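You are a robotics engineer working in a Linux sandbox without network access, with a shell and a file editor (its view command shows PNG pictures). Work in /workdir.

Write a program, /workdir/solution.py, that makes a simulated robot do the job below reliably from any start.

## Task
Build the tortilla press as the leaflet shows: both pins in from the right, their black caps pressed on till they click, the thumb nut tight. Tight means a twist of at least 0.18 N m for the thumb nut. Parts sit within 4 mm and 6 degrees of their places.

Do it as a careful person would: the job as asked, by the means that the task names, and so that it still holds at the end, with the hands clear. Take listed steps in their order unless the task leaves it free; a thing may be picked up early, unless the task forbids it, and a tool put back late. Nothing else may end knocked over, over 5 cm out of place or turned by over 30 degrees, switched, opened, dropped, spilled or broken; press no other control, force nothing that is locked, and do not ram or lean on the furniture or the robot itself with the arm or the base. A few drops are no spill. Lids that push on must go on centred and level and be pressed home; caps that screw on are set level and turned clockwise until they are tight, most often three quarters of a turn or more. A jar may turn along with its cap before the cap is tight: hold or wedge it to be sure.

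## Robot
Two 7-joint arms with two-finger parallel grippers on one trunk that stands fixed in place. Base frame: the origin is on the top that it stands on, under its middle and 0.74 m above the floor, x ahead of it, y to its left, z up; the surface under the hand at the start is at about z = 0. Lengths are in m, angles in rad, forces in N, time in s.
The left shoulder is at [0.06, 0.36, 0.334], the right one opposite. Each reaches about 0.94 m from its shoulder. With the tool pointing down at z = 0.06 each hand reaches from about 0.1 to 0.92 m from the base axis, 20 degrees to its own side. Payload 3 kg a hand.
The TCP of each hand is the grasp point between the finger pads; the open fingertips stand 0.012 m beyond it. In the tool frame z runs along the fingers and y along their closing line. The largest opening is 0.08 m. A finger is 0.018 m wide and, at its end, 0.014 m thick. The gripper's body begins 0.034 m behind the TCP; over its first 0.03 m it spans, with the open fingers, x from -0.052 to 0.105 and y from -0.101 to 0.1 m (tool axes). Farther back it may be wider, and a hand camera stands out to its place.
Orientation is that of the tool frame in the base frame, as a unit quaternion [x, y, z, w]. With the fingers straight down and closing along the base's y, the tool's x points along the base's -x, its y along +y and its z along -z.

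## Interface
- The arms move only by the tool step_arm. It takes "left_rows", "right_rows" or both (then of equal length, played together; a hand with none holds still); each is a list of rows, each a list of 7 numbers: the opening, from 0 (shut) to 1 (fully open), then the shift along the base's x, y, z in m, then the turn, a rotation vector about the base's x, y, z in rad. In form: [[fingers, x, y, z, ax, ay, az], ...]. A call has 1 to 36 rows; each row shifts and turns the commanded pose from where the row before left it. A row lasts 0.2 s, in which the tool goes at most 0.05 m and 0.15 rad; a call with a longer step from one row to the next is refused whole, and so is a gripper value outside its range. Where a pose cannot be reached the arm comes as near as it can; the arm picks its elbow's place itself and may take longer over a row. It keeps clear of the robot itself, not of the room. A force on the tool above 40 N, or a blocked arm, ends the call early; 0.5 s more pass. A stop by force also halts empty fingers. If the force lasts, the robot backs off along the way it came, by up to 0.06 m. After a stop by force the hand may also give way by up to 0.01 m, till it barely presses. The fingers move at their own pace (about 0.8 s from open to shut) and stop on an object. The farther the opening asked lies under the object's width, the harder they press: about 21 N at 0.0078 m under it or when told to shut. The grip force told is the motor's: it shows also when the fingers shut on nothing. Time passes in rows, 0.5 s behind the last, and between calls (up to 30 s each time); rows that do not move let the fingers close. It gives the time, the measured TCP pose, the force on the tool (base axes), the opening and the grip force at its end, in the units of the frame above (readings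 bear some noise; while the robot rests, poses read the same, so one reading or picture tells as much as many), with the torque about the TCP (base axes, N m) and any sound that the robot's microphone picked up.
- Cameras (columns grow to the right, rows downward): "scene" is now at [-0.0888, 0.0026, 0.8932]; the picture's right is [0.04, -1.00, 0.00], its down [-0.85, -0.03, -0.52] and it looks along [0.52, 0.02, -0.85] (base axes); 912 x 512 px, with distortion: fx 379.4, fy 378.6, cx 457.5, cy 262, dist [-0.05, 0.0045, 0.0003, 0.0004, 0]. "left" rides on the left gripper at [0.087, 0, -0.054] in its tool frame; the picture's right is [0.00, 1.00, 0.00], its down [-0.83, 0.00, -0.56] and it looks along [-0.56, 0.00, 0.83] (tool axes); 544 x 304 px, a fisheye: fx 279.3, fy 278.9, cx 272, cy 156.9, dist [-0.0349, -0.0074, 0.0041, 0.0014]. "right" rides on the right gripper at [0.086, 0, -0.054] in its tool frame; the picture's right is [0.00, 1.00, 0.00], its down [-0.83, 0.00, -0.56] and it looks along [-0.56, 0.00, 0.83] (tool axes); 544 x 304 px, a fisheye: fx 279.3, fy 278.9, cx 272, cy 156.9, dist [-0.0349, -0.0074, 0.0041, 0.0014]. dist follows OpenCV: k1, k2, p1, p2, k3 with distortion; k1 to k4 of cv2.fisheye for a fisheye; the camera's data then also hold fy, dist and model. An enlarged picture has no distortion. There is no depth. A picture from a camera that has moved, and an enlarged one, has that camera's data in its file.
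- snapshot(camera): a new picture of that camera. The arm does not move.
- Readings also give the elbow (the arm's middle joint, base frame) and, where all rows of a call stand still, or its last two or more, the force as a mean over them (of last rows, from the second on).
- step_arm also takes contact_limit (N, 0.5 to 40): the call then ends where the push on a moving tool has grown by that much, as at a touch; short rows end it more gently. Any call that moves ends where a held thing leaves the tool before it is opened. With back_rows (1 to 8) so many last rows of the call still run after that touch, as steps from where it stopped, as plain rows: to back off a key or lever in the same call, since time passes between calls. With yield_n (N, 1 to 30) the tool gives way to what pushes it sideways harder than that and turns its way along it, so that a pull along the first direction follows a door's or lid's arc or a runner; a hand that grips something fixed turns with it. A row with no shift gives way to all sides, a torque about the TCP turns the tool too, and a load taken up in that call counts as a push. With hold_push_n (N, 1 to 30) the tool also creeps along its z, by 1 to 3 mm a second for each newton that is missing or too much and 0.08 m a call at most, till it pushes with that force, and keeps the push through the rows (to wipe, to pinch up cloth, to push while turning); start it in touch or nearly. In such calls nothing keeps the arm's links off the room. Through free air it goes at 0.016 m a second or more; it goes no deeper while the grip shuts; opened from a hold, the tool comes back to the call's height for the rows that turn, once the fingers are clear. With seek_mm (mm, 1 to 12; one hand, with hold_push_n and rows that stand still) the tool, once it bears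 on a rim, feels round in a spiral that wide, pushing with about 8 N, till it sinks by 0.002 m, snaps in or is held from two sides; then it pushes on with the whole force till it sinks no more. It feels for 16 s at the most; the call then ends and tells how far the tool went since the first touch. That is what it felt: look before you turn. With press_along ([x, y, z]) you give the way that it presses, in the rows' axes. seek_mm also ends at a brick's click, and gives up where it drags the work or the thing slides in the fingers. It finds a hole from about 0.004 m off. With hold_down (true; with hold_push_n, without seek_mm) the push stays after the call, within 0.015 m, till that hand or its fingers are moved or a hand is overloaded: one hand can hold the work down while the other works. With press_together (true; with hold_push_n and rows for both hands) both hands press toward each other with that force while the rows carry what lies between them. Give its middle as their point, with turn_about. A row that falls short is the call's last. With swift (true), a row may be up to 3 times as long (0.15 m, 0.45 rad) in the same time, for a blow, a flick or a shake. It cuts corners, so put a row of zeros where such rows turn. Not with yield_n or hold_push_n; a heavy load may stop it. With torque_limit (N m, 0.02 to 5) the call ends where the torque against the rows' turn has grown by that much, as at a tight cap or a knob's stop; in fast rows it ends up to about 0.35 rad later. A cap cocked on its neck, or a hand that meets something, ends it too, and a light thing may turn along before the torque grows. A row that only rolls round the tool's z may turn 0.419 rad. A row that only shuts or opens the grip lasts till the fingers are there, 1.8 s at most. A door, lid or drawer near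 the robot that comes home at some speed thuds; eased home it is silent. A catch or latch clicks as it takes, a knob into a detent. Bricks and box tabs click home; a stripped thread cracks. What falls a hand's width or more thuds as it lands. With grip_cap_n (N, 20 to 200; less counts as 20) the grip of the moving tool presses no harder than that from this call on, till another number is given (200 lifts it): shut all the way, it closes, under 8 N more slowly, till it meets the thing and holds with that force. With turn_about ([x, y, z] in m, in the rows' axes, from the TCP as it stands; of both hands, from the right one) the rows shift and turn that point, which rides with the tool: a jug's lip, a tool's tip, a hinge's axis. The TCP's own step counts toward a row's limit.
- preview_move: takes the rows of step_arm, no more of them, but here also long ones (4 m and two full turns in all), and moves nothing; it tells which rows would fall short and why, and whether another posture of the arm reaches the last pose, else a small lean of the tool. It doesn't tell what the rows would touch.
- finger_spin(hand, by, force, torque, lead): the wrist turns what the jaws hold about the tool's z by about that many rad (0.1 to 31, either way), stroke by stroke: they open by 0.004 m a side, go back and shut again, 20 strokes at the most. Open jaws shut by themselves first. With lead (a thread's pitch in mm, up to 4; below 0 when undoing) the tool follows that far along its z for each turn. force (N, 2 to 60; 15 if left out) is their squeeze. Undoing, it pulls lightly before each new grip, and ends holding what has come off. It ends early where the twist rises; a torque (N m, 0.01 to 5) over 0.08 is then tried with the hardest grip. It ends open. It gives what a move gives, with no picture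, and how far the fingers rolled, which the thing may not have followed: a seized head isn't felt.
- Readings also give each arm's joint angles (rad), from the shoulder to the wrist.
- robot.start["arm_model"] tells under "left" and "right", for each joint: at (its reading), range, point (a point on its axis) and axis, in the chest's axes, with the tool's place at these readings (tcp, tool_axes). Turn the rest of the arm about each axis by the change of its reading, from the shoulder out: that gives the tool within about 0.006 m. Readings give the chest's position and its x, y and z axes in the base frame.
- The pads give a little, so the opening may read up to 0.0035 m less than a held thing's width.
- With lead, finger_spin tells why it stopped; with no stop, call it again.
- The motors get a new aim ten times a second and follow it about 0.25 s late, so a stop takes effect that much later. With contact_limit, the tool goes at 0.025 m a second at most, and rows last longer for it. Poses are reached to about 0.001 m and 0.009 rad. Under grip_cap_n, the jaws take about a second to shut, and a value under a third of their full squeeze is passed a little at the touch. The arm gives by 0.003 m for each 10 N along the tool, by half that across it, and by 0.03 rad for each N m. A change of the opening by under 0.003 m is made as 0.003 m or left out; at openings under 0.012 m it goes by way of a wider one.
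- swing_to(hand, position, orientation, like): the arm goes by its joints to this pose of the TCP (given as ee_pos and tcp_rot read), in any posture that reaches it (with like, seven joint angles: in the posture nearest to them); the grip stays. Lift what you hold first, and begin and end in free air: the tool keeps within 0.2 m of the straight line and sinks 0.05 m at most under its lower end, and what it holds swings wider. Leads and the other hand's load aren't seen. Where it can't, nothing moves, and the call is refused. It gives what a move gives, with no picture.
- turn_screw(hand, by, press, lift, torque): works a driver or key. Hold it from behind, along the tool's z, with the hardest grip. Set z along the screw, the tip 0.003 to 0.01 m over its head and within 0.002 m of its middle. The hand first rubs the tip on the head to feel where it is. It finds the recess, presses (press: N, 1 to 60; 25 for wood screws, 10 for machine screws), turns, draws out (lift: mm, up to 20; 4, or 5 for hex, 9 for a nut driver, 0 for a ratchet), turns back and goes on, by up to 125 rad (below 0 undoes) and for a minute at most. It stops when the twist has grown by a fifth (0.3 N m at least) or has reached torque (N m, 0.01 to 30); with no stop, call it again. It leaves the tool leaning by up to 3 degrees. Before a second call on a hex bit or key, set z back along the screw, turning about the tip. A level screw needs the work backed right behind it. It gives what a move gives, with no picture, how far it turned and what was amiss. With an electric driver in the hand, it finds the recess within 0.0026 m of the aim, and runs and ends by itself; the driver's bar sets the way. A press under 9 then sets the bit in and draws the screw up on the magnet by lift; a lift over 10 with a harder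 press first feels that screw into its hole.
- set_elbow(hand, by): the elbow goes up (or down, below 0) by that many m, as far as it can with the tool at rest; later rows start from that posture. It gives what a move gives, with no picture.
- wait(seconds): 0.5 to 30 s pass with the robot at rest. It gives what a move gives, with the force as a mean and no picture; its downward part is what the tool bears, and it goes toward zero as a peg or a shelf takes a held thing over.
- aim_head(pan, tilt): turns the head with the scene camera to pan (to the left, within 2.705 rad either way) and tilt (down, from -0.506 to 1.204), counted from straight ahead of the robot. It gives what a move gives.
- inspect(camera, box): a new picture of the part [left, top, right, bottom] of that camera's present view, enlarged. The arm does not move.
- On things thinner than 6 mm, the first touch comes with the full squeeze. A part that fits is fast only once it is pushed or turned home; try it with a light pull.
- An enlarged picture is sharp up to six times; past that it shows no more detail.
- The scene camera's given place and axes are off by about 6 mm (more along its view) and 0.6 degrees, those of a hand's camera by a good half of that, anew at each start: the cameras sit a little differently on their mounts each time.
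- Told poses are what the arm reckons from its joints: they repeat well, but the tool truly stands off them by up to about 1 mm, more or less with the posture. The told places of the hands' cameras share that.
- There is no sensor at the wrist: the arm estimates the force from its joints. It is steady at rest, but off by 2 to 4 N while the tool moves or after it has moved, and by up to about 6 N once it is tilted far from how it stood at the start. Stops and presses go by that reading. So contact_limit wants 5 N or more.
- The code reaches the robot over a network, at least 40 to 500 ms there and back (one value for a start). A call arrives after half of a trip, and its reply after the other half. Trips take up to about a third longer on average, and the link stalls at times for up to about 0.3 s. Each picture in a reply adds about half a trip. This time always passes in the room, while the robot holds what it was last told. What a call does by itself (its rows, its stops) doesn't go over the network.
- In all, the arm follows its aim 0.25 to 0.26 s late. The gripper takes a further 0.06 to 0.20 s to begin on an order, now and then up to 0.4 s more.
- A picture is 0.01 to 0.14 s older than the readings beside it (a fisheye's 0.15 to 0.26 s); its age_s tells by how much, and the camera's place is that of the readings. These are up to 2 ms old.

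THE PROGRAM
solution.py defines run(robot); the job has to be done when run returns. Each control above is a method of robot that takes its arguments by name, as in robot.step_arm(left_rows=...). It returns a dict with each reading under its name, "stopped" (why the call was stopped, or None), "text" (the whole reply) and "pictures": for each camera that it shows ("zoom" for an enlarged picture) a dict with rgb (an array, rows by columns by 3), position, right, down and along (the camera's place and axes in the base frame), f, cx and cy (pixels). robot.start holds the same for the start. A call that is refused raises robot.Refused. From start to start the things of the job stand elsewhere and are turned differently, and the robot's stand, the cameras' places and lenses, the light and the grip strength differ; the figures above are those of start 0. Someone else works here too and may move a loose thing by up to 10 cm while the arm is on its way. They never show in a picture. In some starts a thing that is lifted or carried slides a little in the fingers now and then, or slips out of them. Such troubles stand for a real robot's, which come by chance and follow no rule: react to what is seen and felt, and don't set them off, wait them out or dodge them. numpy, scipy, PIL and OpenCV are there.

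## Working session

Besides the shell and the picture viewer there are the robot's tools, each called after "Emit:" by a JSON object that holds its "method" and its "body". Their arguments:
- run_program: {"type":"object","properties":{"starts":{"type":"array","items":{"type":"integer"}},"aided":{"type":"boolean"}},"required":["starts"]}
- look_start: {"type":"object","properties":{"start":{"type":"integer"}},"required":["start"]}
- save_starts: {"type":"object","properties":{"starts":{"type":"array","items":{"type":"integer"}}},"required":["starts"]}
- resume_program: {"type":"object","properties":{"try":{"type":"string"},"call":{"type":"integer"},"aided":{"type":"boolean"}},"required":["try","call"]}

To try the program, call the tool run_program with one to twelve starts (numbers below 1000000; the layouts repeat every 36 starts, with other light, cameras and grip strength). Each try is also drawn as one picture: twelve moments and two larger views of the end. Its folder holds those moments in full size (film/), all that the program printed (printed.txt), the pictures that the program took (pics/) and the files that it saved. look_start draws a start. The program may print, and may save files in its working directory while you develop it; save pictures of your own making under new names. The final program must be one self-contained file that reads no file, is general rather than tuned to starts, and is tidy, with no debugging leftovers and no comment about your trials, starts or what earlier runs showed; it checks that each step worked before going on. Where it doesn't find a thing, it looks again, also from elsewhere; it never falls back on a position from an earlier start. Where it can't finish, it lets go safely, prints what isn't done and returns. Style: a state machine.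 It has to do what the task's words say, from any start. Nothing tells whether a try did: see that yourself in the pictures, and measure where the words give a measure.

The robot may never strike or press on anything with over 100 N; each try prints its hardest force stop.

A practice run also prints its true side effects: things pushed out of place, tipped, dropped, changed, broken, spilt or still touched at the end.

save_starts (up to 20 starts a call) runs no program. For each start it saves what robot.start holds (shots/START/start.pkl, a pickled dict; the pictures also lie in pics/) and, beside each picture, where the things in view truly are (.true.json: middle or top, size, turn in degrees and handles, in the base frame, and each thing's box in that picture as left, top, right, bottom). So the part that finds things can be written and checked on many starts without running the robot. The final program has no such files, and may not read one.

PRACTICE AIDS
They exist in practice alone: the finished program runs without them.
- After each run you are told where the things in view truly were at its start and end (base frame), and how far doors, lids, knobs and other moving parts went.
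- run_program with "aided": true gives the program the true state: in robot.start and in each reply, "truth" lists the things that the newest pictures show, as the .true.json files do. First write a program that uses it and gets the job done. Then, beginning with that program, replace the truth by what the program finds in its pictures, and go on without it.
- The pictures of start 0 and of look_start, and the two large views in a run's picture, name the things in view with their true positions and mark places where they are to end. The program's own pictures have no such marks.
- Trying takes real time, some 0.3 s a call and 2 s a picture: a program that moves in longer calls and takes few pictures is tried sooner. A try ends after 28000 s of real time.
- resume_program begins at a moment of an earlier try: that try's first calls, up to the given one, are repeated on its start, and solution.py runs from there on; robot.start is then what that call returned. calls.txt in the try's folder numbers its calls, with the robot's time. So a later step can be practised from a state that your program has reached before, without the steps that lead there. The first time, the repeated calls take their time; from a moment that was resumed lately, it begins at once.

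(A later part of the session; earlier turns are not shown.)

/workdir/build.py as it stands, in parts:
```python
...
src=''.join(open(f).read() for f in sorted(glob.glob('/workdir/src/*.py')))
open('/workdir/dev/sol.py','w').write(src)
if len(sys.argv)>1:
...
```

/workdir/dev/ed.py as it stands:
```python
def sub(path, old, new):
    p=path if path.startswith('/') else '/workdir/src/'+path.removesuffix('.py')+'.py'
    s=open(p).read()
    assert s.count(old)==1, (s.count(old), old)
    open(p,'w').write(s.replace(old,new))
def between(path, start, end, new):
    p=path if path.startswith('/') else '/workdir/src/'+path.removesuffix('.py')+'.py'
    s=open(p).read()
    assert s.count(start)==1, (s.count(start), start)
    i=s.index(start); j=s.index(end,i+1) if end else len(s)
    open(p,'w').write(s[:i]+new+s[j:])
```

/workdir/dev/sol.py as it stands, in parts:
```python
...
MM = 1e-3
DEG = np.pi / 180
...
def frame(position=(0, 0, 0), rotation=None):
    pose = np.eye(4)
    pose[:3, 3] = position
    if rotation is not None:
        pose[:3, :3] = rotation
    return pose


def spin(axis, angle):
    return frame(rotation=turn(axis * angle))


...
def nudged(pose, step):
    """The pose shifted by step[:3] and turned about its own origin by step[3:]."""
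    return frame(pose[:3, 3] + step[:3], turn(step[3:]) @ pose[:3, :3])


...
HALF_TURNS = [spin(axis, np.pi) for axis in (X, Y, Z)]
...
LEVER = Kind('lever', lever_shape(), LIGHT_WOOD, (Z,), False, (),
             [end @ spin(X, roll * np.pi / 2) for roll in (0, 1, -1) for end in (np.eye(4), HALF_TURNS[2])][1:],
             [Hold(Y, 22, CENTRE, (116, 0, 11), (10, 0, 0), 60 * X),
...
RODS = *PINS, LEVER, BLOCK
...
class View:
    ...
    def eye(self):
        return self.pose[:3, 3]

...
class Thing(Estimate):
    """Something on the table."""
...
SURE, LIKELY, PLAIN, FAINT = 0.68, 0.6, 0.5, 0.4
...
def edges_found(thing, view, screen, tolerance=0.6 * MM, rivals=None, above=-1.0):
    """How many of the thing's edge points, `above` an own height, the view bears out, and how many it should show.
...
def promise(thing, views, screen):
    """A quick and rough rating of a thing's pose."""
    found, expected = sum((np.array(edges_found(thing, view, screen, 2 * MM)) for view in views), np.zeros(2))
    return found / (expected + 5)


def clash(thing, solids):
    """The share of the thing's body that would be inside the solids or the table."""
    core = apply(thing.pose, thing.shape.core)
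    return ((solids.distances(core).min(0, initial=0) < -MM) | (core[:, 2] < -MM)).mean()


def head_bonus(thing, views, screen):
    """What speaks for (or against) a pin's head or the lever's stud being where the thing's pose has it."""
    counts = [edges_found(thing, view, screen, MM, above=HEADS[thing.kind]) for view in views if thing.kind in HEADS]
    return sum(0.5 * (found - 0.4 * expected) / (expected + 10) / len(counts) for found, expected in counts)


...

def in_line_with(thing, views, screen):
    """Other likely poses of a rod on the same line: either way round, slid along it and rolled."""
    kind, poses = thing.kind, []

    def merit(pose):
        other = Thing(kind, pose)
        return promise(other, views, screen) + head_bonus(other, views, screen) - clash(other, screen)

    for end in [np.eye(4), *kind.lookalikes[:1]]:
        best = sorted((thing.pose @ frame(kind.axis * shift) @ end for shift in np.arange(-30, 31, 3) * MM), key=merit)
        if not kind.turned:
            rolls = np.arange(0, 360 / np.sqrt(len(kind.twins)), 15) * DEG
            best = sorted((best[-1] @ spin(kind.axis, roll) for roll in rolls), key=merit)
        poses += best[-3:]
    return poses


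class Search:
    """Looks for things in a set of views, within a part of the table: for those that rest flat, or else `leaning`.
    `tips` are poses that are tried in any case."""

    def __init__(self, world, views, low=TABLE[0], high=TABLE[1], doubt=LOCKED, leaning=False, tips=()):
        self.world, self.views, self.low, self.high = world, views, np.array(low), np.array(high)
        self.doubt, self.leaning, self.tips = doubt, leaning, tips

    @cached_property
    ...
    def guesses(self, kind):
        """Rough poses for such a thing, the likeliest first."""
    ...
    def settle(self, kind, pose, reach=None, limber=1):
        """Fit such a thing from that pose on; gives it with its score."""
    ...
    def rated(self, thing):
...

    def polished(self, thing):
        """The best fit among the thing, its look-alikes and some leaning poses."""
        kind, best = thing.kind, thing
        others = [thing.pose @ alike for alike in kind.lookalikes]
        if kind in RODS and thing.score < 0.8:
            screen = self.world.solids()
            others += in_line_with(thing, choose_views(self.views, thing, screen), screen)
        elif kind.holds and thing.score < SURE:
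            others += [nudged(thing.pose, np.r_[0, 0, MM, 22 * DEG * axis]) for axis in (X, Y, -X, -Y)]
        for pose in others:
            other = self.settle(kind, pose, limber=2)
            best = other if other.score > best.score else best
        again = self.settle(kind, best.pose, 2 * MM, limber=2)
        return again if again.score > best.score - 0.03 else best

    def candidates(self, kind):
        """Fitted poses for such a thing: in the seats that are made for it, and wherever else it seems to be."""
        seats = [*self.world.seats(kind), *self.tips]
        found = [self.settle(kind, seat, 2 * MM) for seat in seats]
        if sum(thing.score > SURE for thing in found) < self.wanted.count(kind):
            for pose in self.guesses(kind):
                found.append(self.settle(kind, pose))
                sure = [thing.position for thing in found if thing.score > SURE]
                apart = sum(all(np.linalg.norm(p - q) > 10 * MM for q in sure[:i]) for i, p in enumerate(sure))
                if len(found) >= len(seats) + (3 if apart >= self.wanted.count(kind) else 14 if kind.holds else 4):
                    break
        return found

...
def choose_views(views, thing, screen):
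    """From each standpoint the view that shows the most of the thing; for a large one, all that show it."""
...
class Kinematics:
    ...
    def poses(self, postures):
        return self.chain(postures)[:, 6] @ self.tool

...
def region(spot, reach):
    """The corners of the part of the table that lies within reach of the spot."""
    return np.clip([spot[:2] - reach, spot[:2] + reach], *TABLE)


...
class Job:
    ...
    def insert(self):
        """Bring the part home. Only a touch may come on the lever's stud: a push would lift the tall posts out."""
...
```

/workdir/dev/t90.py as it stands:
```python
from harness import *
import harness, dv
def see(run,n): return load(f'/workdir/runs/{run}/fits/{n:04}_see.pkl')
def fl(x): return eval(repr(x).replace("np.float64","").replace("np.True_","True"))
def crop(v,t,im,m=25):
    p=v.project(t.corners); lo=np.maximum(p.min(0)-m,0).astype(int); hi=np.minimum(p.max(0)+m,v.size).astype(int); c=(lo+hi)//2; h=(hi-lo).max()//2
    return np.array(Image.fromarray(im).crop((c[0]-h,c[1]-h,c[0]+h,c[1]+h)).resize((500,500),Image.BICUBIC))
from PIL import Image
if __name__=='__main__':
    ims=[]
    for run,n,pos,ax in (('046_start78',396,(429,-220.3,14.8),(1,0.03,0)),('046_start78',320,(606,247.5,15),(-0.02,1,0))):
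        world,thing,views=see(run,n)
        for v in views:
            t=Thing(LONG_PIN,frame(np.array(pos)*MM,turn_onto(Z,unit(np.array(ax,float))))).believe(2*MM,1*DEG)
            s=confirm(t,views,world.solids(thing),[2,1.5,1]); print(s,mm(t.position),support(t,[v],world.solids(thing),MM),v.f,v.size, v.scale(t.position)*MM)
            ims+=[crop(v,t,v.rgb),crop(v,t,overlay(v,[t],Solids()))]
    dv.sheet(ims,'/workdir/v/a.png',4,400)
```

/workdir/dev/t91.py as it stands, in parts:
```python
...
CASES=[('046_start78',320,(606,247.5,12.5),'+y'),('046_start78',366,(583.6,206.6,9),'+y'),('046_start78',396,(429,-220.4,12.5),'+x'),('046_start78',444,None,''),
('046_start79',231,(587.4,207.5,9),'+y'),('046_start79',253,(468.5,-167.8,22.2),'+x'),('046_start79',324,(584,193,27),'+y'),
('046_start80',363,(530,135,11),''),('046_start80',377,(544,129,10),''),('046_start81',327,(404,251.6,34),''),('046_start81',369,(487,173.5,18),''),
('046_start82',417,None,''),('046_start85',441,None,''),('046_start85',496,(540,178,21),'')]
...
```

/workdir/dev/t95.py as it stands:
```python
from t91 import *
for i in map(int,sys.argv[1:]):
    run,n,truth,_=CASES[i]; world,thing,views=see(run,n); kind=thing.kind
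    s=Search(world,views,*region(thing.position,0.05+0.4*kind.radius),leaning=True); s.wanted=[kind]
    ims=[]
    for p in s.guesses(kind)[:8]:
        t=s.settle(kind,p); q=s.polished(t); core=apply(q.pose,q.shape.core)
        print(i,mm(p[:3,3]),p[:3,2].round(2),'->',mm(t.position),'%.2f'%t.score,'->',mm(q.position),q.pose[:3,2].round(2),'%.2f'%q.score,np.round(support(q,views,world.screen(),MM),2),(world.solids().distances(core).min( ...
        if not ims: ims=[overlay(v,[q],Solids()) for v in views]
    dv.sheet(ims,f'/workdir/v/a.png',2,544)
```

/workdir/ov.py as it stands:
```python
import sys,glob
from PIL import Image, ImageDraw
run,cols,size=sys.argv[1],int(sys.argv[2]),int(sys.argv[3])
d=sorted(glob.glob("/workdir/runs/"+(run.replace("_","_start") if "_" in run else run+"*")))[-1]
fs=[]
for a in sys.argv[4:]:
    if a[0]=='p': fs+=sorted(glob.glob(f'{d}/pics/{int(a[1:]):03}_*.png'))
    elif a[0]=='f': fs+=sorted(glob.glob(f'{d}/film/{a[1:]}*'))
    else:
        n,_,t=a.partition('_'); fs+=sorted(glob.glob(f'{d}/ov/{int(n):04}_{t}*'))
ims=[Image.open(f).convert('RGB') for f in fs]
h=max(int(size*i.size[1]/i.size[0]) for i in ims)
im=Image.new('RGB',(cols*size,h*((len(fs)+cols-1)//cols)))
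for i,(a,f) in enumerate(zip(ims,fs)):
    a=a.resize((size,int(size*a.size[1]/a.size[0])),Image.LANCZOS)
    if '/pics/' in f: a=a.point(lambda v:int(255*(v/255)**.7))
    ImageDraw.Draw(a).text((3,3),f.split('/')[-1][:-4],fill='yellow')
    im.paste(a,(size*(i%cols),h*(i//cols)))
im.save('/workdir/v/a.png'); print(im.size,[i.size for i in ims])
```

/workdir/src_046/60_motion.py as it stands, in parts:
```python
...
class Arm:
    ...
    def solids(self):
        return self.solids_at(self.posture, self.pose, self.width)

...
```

View /workdir/v/a.png

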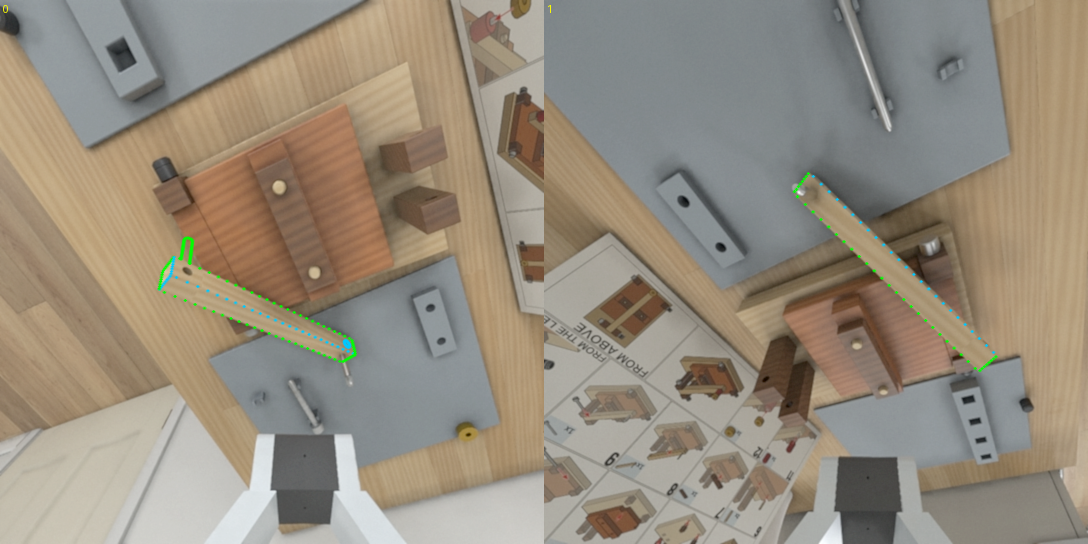

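```bash
cd /workdir/dev; cat > /tmp/e.py <<'E'
import sys; sys.path.insert(0,'/workdir/dev')
from ed import *
sub('20_parts',"for roll in (0, 1, -1) for end in (np.eye(4), HALF_TURNS[2])][1:],","for roll in range(4) for end in (np.eye(4), HALF_TURNS[2])][1:],")
between('40_find','def in_line_with(','class Search:','''def in_line_with(thing, views, screen):
    """Other likely poses of a rod on the same line: slid along it, and either way round or else rolled."""
    kind = thing.kind

    def merit(pose):
        other = Thing(kind, pose)
        return promise(other, views, screen) + head_bonus(other, views, screen) - clash(other, screen)

    def best(poses):
        return sorted(poses, key=merit)[-3:]

    slid = [thing.pose @ frame(kind.axis * shift) for shift in np.arange(-30, 31, 3) * MM]
    if kind.turned:
        return best(slid) + best(pose @ kind.lookalikes[0] for pose in slid)
    pose = max(slid, key=merit)
    return best(pose @ spin(kind.axis, roll * DEG) for roll in range(-90, 90, 15))


''')
between('40_find','    def polished(','    def candidates(','''    def polished(self, thing):
        """The best fit among the thing, its look-alikes and some leaning poses."""
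        kind, screen, others = thing.kind, self.world.solids(), []

        def best_of(first, poses):
            return max([first, *(self.settle(kind, pose, limber=2) for pose in poses)], key=lambda other: other.score)

        if kind in RODS and thing.score < 0.8:
            thing = best_of(thing, in_line_with(thing, choose_views(self.views, thing, screen), screen))
        elif kind.holds and thing.score < SURE:
            others = [nudged(thing.pose, np.r_[0, 0, MM, 22 * DEG * axis]) for axis in (X, Y, -X, -Y)]
        best = best_of(thing, [thing.pose @ alike for alike in kind.lookalikes] + others)
        again = self.settle(kind, best.pose, 2 * MM, limber=2)
        return again if again.score > best.score - 0.03 else best

''')
E
python3 /tmp/e.py; cd ..; python3 build.py; cd dev;  (python3 t91.py 9 10 11 12 13 16 > /tmp/o1 2>&1 & python3 t95.py 11 > /tmp/o2 2>&1; wait; cat /tmp/o1 /tmp/o2 | cut -c1-200); sed -n '/    def travel/,/^class Cell/p' ../src/60_motion.py
```

```text
9 81 327 block resight False 0s | near (0.77, [401.2, 252.8, 30.7], [-0.77, 0.44, 0.46], [-0.02, 0.46, 0.89]) 4s truth (404, 251.6, 34)
10 81 369 lever resight False 1s | near (0.73, [486.7, 174.5, 17.8], [0.97, 0.24, 0.0], [0.0, -0.99, 0.11]) 2s truth (487, 173.5, 18)
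11 82 417 lever resight False 1s | near (0.69, [547.3, 101.7, 62.3], [-0.46, 0.8, -0.38], [-0.38, 0.2, 0.9]) 6s truth None
12 85 441 block resight False 0s | near (0.83, [540.1, 174.3, 21.4], [-0.08, -1.0, -0.0], [0.84, -0.0, -0.54]) 4s truth None
13 85 496 block resight (True, 0.79, [540.0, 174.0, 21.0]) 0s | near (0.72, [540.2, 174.1, 21.2], [-0.08, -1.0, 0.0], [-0.83, 0.0, 0.56]) 1s truth (540, 178, 21)
16 76 397 lever resight False 1s | near (0.78, [489.8, 46.6, 99.2], [0.98, 0.21, -0.0], [-0.0, -1.0, -0.01]) 6s truth None
11 [544.9 105.8  59.6] [0.04 0.46 0.89] -> [545.9 105.2  59.7] 0.42 -> [546.9 101.9  62.7] [-0.07 -0.46 -0.88] 0.60 [0.65 0.89 2.  ] 0
11 [544.7 106.3  59.6] [0.02 0.44 0.9 ] -> [545.9 105.9  58.6] 0.29 -> [545.6 105.5  60. ] [-0.08 -0.48 -0.88] 0.44 [0.47 0.89 2.  ] 0
11 [549.4  97.9  64. ] [0.03 0.45 0.89] -> [548.4  99.2  63.9] 0.58 -> [547.3 101.7  62.3] [0.01 0.43 0.9 ] 0.69 [0.65 0.86 2.  ] 0
11 [549.4  97.4  64. ] [0.04 0.44 0.9 ] -> [549.6  97.9  63.9] 0.19 -> [546.8 101.9  62.9] [-0.07 -0.46 -0.88] 0.62 [0.66 0.89 2.  ] 0
11 [538.2 116.3  54.5] [-0.05  0.43  0.9 ] -> [539.1 116.7  54.5] 0.19 -> [547.3 101.7  62.3] [0.   0.43 0.9 ] 0.69 [0.65 0.86 2.  ] 0
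11 [553.7  85.2  62.8] [-0.02  0.29  0.96] -> [553.9  85.6  62.6] 0.16 -> [547.2  98.   57.5] [-0.01 -0.36 -0.93] 0.48 [0.51 0.86 1.95] 0
11 [555.8  78.9  63.5] [0.08 0.2  0.98] -> [555.7  80.4  62.4] 0.05 -> [548.4  95.4  60.9] [-0.35 -0.31 -0.88] 0.34 [0.39 0.73 1.95] 0
11 [548.5  82.6  45.8] [0.1  0.04 0.99] -> [548.5  82.4  46.1] 0.00 -> [548.3  82.2  45.5] [0.14 0.1  0.99] 0.00 [0.28 0.77 1.15] 14
    def travel(self, posture, pose):
        """Take the tool to a pose in a given posture, round whatever is in the way.
        A swing that is refused is cut in two; if a short one is, that posture is shunned."""
        refused, stops = [], self.route(posture, [])
        while stops:
            try:
                self.swing(stops[0], self.model.poses(stops[0])[0] if stops[1:] else pose)
                stops.pop(0)
            except Refusal:
                if np.abs(self.posture - stops[0]).max() > 0.25:
                    stops.insert(0, (self.posture + stops[0]) / 2)
                elif stops[1:] and len(refused) < 6:
                    refused.append(stops[0])
                    stops = self.route(posture, refused)
                else:
                    raise
        self.command('wait', seconds=0.8)

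    def hold(self, thing):
        """Note how the thing sits in the fingers, and which way gravity pulls it there."""
        self.load = Load(thing, inverse(self.pose) @ thing.pose, -self.pose[2, :3])

    # -------- planning

    def obstacles(self, *ignored):
        held = [self.load.thing] if self.load else []
        return Solids.join([self.cell.world.obstacles(*ignored, *held), self.other.solids])

    def link_gaps(self, postures, solids):
        balls = self.model.balls(postures)
        distances = solids.distances(balls.reshape(-1, 3)).min(0).reshape(balls.shape[:2])
        return (distances - self.model.radii).min(1)

    def hand_gaps(self, poses, solids, width, reach=ROOMY):
        """The room left round the hand's body, and round its fingers."""
        solids = Solids.join([solids, self.cell.keep_out])
        fingers = [FINGER.cloud.gaps(poses @ finger, solids, reach) for finger in finger_poses(width)]
        return HAND.cloud.gaps(poses, solids, reach), np.minimum(*fingers)

    def gaps(self, postures, solids):
        """The room left round the whole arm and its load."""
        poses = self.model.poses(postures)
        gaps = [self.link_gaps(postures, solids), *self.hand_gaps(poses, solids, self.width)]
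        if self.load:
            gaps.append(self.load.thing.shape.cloud.gaps(poses @ self.load.grasp, solids, ROOMY))
        return np.min(gaps, 0)

    def strain(self, postures, solids):
        """How awkward postures are; infinite where a link comes too near to something."""
        model = self.model
        slack = np.minimum(postures - model.low, model.high - postures)
        cramped = (np.maximum(0.4 - slack, 0) ** 2).sum(1) * 10
        stretched = np.maximum(0.9 - postures[:, 3], 0) * 3
        gaps = self.link_gaps(postures, solids)
        costs = cramped + stretched + 0.2 * postures[:, 2] ** 2 + np.maximum(1 - gaps / (1.5 * ROOMY), 0) * 2
        return np.where(gaps > 12 * MM, costs + 0.05 * np.abs(postures - self.posture).sum(1), np.inf)

    def postures(self, poses, solids):
        """The least awkward posture for each pose, and its strain."""
        model = self.model
        reach = poses[:, :3, 3] - 0.2 * poses[:, :3, 2] - model.points[0]
        heading = np.arctan2(reach[:, 1], reach[:, 0])
        count = len(SEEDS) - 2 * (np.linalg.norm(reach[:, :2], axis=1).min() > 0.36)
        seeds = np.tile(SEEDS[:count], (len(poses), 1, 1))
        seeds[..., 0] += heading[:, None] * model.axes[0, 2]
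        seeds, goals = seeds.reshape(-1, 7), np.repeat(poses, count, 0)
        seeds[:, 6] = model.middle[6]
        tools = model.poses(seeds)
        twist = Rotation.from_matrix(tools[:, :3, :3].transpose(0, 2, 1) @ goals[:, :3, :3]).as_quat(canonical=True)
        roll = 2 * np.arctan2(twist[:, 2], twist[:, 3])
        roll[1::count] -= 2 * np.pi * np.sign(roll[1::count])
        seeds[:, 6] += np.clip(roll, -2.6, 2.6) * np.sign(model.axes[6] @ model.tool[:3, 2])
        postures, reached = model.solve(goals, seeds, 20)
        costs = np.where(reached, self.strain(postures, solids), np.inf).reshape(-1, count)
        return postures.reshape(-1, count, 7)[np.arange(len(poses)), costs.argmin(1)], costs.min(1)

    def route(self, goal, refused):
        """The postures to swing through on the way to the goal posture, keeping off the refused ones."""
        solids = self.obstacles()
        ends = np.array([self.posture, goal])

        def passable(pair, gaps):
            track = np.linspace(*pair, 40)
            return (all(np.abs(track - posture).max(1).min() > 0.9 * min(np.abs(ends - posture).max(1).min(), 0.3)
                        for posture in refused) and self.can_swing(*pair, solids, *gaps))

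        if passable(ends, self.gaps(ends, solids)):
            return [goal]
        random = self.cell.random
        blend = np.repeat([0, 0.3, 0.5, 0.7, 1], 4)[:, None]
        seeds = ends[0] * (1 - blend) + ends[1] * blend
        poses = self.model.poses(seeds)
        poses[:, 2, 3] += np.tile([0.05, 0.11, 0.2, 0.32], 5)
        nodes = np.concatenate([ends, self.model.solve(poses, seeds)[0]])
        blocked = set()
        for spread in (0.15, 0.3, 0.5, 0.7):
            gaps = self.gaps(nodes, solids)
            lengths = 0.7 + np.abs(nodes[:, None] - nodes[None]).max(2)
            usable = (gaps > 10 * MM) | (np.arange(len(nodes)) < 2)
            lengths[~usable] = lengths[:, ~usable] = np.inf
            for i, j in blocked:
                lengths[i, j] = lengths[j, i] = np.inf
            free = set()
            for _ in range(60):
                before = dijkstra(lengths, indices=1, return_predecessors=True)[1]
                if before[0] < 0:
                    break
                path = [0]
                while path[-1] != 1:
                    path.append(before[path[-1]])
                for i, j in zip(path, path[1:]):
                    if (i, j) not in free and not passable(nodes[[i, j]], gaps[[i, j]]):
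                        blocked.add((i, j))
                        lengths[i, j] = lengths[j, i] = np.inf
                        break
                    free.add((i, j))
                else:
                    return list(nodes[path[1:]])
            more = nodes[random.integers(len(nodes), size=40)] + random.normal(0, spread, (40, 7))
            nodes = np.concatenate([nodes, np.clip(more, self.model.low + 0.2, self.model.high - 0.2)])
        raise Trouble(f'no free way for the {self.name} arm')

    def can_swing(self, start, end, solids, start_gap, end_gap):
        blend = np.linspace(0, 1, 3 + int(np.abs(end - start).max() / 0.025))[:, None]
        postures = start + blend * (end - start)
        track = self.model.poses(postures)[:, :3, 3]
        straight = track[0] + blend * (track[-1] - track[0])
        if np.linalg.norm(track - straight, axis=1).max() > 0.15 or track[:, 2].min() < straight[:, 2].min() - 0.03:
            return False
        needed = np.full(len(blend), 18 * MM)
        for posture, gap in ((start, start_gap), (end, end_gap)):
            needed = np.minimum(needed, min(gap, 0.8 * gap) - 1.5 * MM + 0.04 * np.abs(postures - posture).max(1))
        return all((self.gaps(postures[k::4], solids) >= needed[k::4]).all() for k in (2, 0, 1, 3) if k < len(blend))

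    # -------- looking

    def stand_to_see(self, point, range_, heading=None, slant=25 * DEG, ignored=(), earlier=()):
        """Put the camera at that range from the point, looking at it along the heading (seen from above),
        at the slant from upright and from another side than the earlier views, as nearly as the room allows;
        tells whether there was a way."""
        yaws, slants = (g.ravel() for g in np.meshgrid(np.arange(0, 360, 22.5) * DEG, np.array([5, 20, 35, 50]) * DEG))
        sight = turn(-28 * DEG * Y) @ Z
        poses = np.array([frame(point, turn(Z * yaw) @ turn(Y * (np.pi + 28 * DEG - s)))
                          @ frame(-range_ * sight - self.camera.seat[:3, 3]) for yaw, s in zip(yaws, slants)])
        eyes = self.camera.pose(poses)[:, :3, 3]
        solids = self.obstacles()
        postures, costs = self.postures(poses, solids)
        costs += 3 * np.abs(slants - slant)
        if heading is not None:
            costs += 4 * (1 - np.cos(yaws - heading))
        for view in earlier:
            costs += 3 * np.exp(-(angle_between(eyes - point, view.eye - point) / (30 * DEG)) ** 2)
        screen = self.obstacles(*ignored)
        target = point + 12 * MM * np.array([X, -X, Y, -Y, Z]) + 5 * MM * Z
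        costs += [3 * screen.hide(target, eye).mean() for eye in eyes]
        costs[self.gaps(postures, solids) < 20 * MM] = np.inf
        for best in np.argsort(costs)[:4]:
            if np.isfinite(costs[best]):
                try:
                    self.travel(postures[best], poses[best])
                    return True
                except Trouble as trouble:
                    print('Another viewpoint is tried:', trouble)
        return False

    def park(self):
        if np.abs(step_between(self.pose, self.berth)).max() > 0.02:
            self.travel(self.berth_posture, self.berth)

    def look(self, points, stance=None):
        return self.cell.look(self.camera, self.pose, points, stance)


class Cell:
```

```bash
cd /workdir/dev; cat > t96.py <<'E'
from t91 import *
run,n,truth,_=CASES[11]; world,thing,views=see(run,n); kind=thing.kind
s=Search(world,views,*region(thing.position,0.05+0.4*kind.radius),leaning=True); s.wanted=[kind]
q=s.polished(s.settle(kind,s.guesses(kind)[0])); sc=world.screen()
for a in [np.eye(4)]+kind.lookalikes:
    p=q.pose@a; r=s.rated(Thing(kind,p)); t=s.settle(kind,p,limber=2); u=s.settle(kind,p,2*MM,limber=2)
    print(p[:3,2].round(2),p[:3,0].round(2),'%.2f %.2f %.2f'%(r.score,t.score,u.score),[round(float(head_bonus(x,views,sc)),2) for x in (r,t,u)],[np.round(edges_found(u,v,sc,MM,above=13*MM),1).tolist() for v in views])
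E
python3 t96.py
```

```text
[-0.07 -0.46 -0.88] [ 0.46 -0.8   0.38] 0.60 0.62 0.62 [-0.04, -0.04, -0.04] [[8.4, 46.0], [0.0, 0.0]]
[-0.07 -0.46 -0.88] [-0.46  0.8  -0.38] 0.00 0.00 0.00 [0.0, 0.0, 0.0] [[0.0, 0.0], [0.0, 0.0]]
[ 0.89  0.38 -0.27] [ 0.46 -0.8   0.38] 0.30 0.31 0.31 [-0.15, -0.15, -0.15] [[1.9, 45.0], [2.3, 65.5]]
[-0.89 -0.38  0.27] [-0.46  0.8  -0.38] 0.24 0.23 0.23 [-0.16, -0.16, -0.16] [[3.7, 69.0], [1.2, 64.5]]
[0.07 0.46 0.88] [ 0.46 -0.8   0.38] 0.32 0.32 0.32 [-0.12, -0.12, -0.12] [[3.7, 69.5], [14.9, 70.0]]
[0.07 0.46 0.88] [-0.46  0.8  -0.38] 0.55 0.56 0.55 [-0.02, -0.01, -0.01] [[27.7, 69.0], [23.5, 70.5]]
[-0.89 -0.38  0.27] [ 0.46 -0.8   0.38] 0.46 0.46 0.46 [-0.06, -0.06, -0.06] [[16.0, 69.5], [19.1, 65.5]]
[ 0.89  0.38 -0.27] [-0.46  0.8  -0.38] 0.29 0.29 0.29 [-0.15, -0.15, -0.15] [[3.1, 49.5], [1.9, 65.5]]
```

```bash
cd /workdir; ls runs/046_start79/ov | grep "^03[01]" | tr '\n' ' '; python3 ov.py 046_79 3 500 304_load 308_load 309_head; sed -n '/^class Arm/,/    def travel/p' src/60_motion.py
```

```text
0300_see.jpg 0304_load.jpg 0308_load.jpg 0309_conf.jpg 0309_head.jpg 0309_reg.jpg 0312_load.jpg (1500, 500) [(544, 544), (544, 544), (912, 514)]
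class Arm:
    """One arm: its readings, its motions and the planning of free paths."""

    def __init__(self, cell, name):
        self.cell, self.name = cell, name
        start = cell.readings
        chest = frame(start['chest position'], Rotation.from_matrix(np.array(start['chest axes']).T).as_matrix())
        self.model = Kinematics(start['arm_model'][name], chest)
        self.side = np.sign(self.model.points[0, 1])
        self.camera = Camera(name, start['pictures'][name], self.pose, 2.5 * MM, 0.35 * DEG)
        self.aim, self.opening, self.load, self.exits = self.pose, FULL_OPENING, None, []
        self.berth = frame((0.42, 0.36 * self.side, 0.42), turn(np.pi * Y))
        self.berth_posture = self.postures(self.berth[None], ENVELOPE)[0][0]
        self.parked = self.solids_at(self.berth_posture, self.berth, FULL_OPENING)

    def reading(self, key):
        return np.array(self.cell.readings[f'{self.name}_{key}'])

    @property
    def pose(self):
        return frame(self.reading('ee_pos'), Rotation.from_quat(self.reading('tcp_rot')).as_matrix())

    @property
    def posture(self):
        return self.reading('joint angles')

    @property
    def width(self):
        return float(self.reading('gripper_width'))

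    @property
    def empty(self):
        """Whether the fingers have shut on nothing."""
        return self.width < 2.5 * MM

    @property
    def force(self):
        return self.reading('ft_force')

    @property
    def twist(self):
        return self.reading('wrist_torque')[2]

    @property
    def other(self):
        return next(arm for arm in self.cell.arms if arm is not self)

    @property
    def solids(self):
        return self.solids_at(self.posture, self.pose, self.width)

    def solids_at(self, posture, pose, width):
        balls = self.model.balls(posture)[0]
        links = Solids([frame(b) for b in balls], np.repeat(self.model.radii, 3), np.ones(len(balls)))
        return Solids.join([links, self.model.column, hand_solids(width).moved(pose)])

    # -------- moving

    def command(self, control, **arguments):
        """Call one of the robot's controls; tells why it stopped early, if it did."""
        try:
            self.cell.readings = reply = getattr(self.cell.robot, control)(**arguments)
        except self.cell.robot.Refused as refusal:
            raise Refusal(f'{control} was refused: {refusal}') from None
        self.cell.sounds += str(reply.get('heard', ''))
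        for arm in self.cell.arms:
            if arm.load:
                arm.load.thing.pose = arm.pose @ arm.load.grasp
        if reply['stopped']:
            self.other.aim = self.other.pose
        return reply['stopped']

    def move(self, goal, pace=30 * MM, settle=0, **options):
        """Go straight to the goal, by at most `pace` a row; tells why it stopped early, if it did."""
        start, step = self.aim, step_between(self.aim, goal)
        count = int(np.ceil(max(np.linalg.norm(step[:3]) / pace, np.linalg.norm(step[3:]) / 0.12, 1)))
        track = np.round(np.linspace(0, step, count + 1), ROW_DIGITS)
        steps = [*np.diff(track, axis=0), *np.zeros((settle, 6))]
        for first in range(0, len(steps), 36):
            stopped = self.command('step_arm', **self.rows(steps[first:first + 36]), **options)
            if stopped:
                way = unit(step[:3])
                on_line = frame(start[:3, 3] + way * (step_between(start, self.pose)[:3] @ way), self.pose[:3, :3])
                self.aim = on_line if "on the row's line" in self.cell.readings['text'] else self.pose
                return stopped
        self.aim = nudged(start, track[-1])
        return None

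    def rows(self, steps):
        return {f'{self.name}_rows': [[self.opening / FULL_OPENING, *map(float, step)] for step in steps]}

    def feel_in(self, way, push):
        """Feel round for the hole that the load has missed, and push it in."""
        self.command('step_arm', **self.rows(np.zeros((2, 6))), press_along=way.tolist(), hold_push_n=push, seek_mm=4)
        self.aim = self.pose

    def go(self, goal, pace=30 * MM, settle=4):
        """Go straight to the goal through what should be free air."""
        stopped = self.move(goal, pace, settle)
        if stopped or distance(self.pose, goal) > 5 * MM:
            self.aim = self.pose
            raise Trouble(f'the {self.name} hand fell short: {stopped}')

    def withdraw(self):
        """Go back to free air by the way that was noted on going in."""
        while self.exits:
            self.go(self.exits.pop(0), pace=15 * MM, settle=0 if self.exits else 2)

    def grip(self, opening):
        self.opening = float(np.clip(opening, 0, FULL_OPENING))
        return self.move(self.aim)

    def swing(self, posture, pose):
        stopped = self.command('swing_to', hand=self.name, position=pose[:3, 3].tolist(), like=posture.tolist(),
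                               orientation=Rotation.from_matrix(pose[:3, :3]).as_quat().tolist())
        self.aim = self.pose if stopped else pose
        if stopped:
            raise Trouble(f'the {self.name} arm was stopped on its way: {stopped}')

    def travel(self, posture, pose):
```

View /workdir/v/a.png

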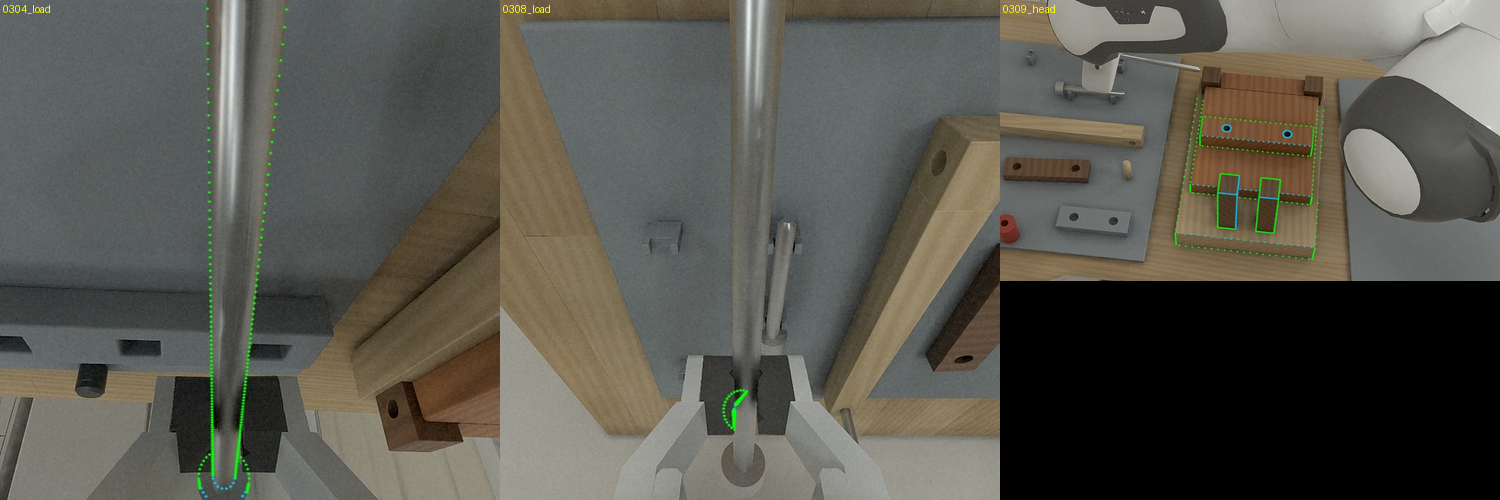

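```bash
cd /workdir; ls; wc -l src/*.py
```

```text
build.py
cfg.py
dev
exp
lg.sh
mo.py
mont.py
ov.py
pics
runs
shots
solution.py
src
src_035
src_045
src_046
start0
tr.py
v
   328 src/10_geometry.py
   244 src/20_parts.py
   191 src/30_fit.py
    76 src/35_world.py
   545 src/40_find.py
   111 src/50_arm.py
   380 src/60_motion.py
   374 src/70_grasps.py
   177 src/80_survey.py
   137 src/85_sight.py
   568 src/90_job.py
  3131 total
```

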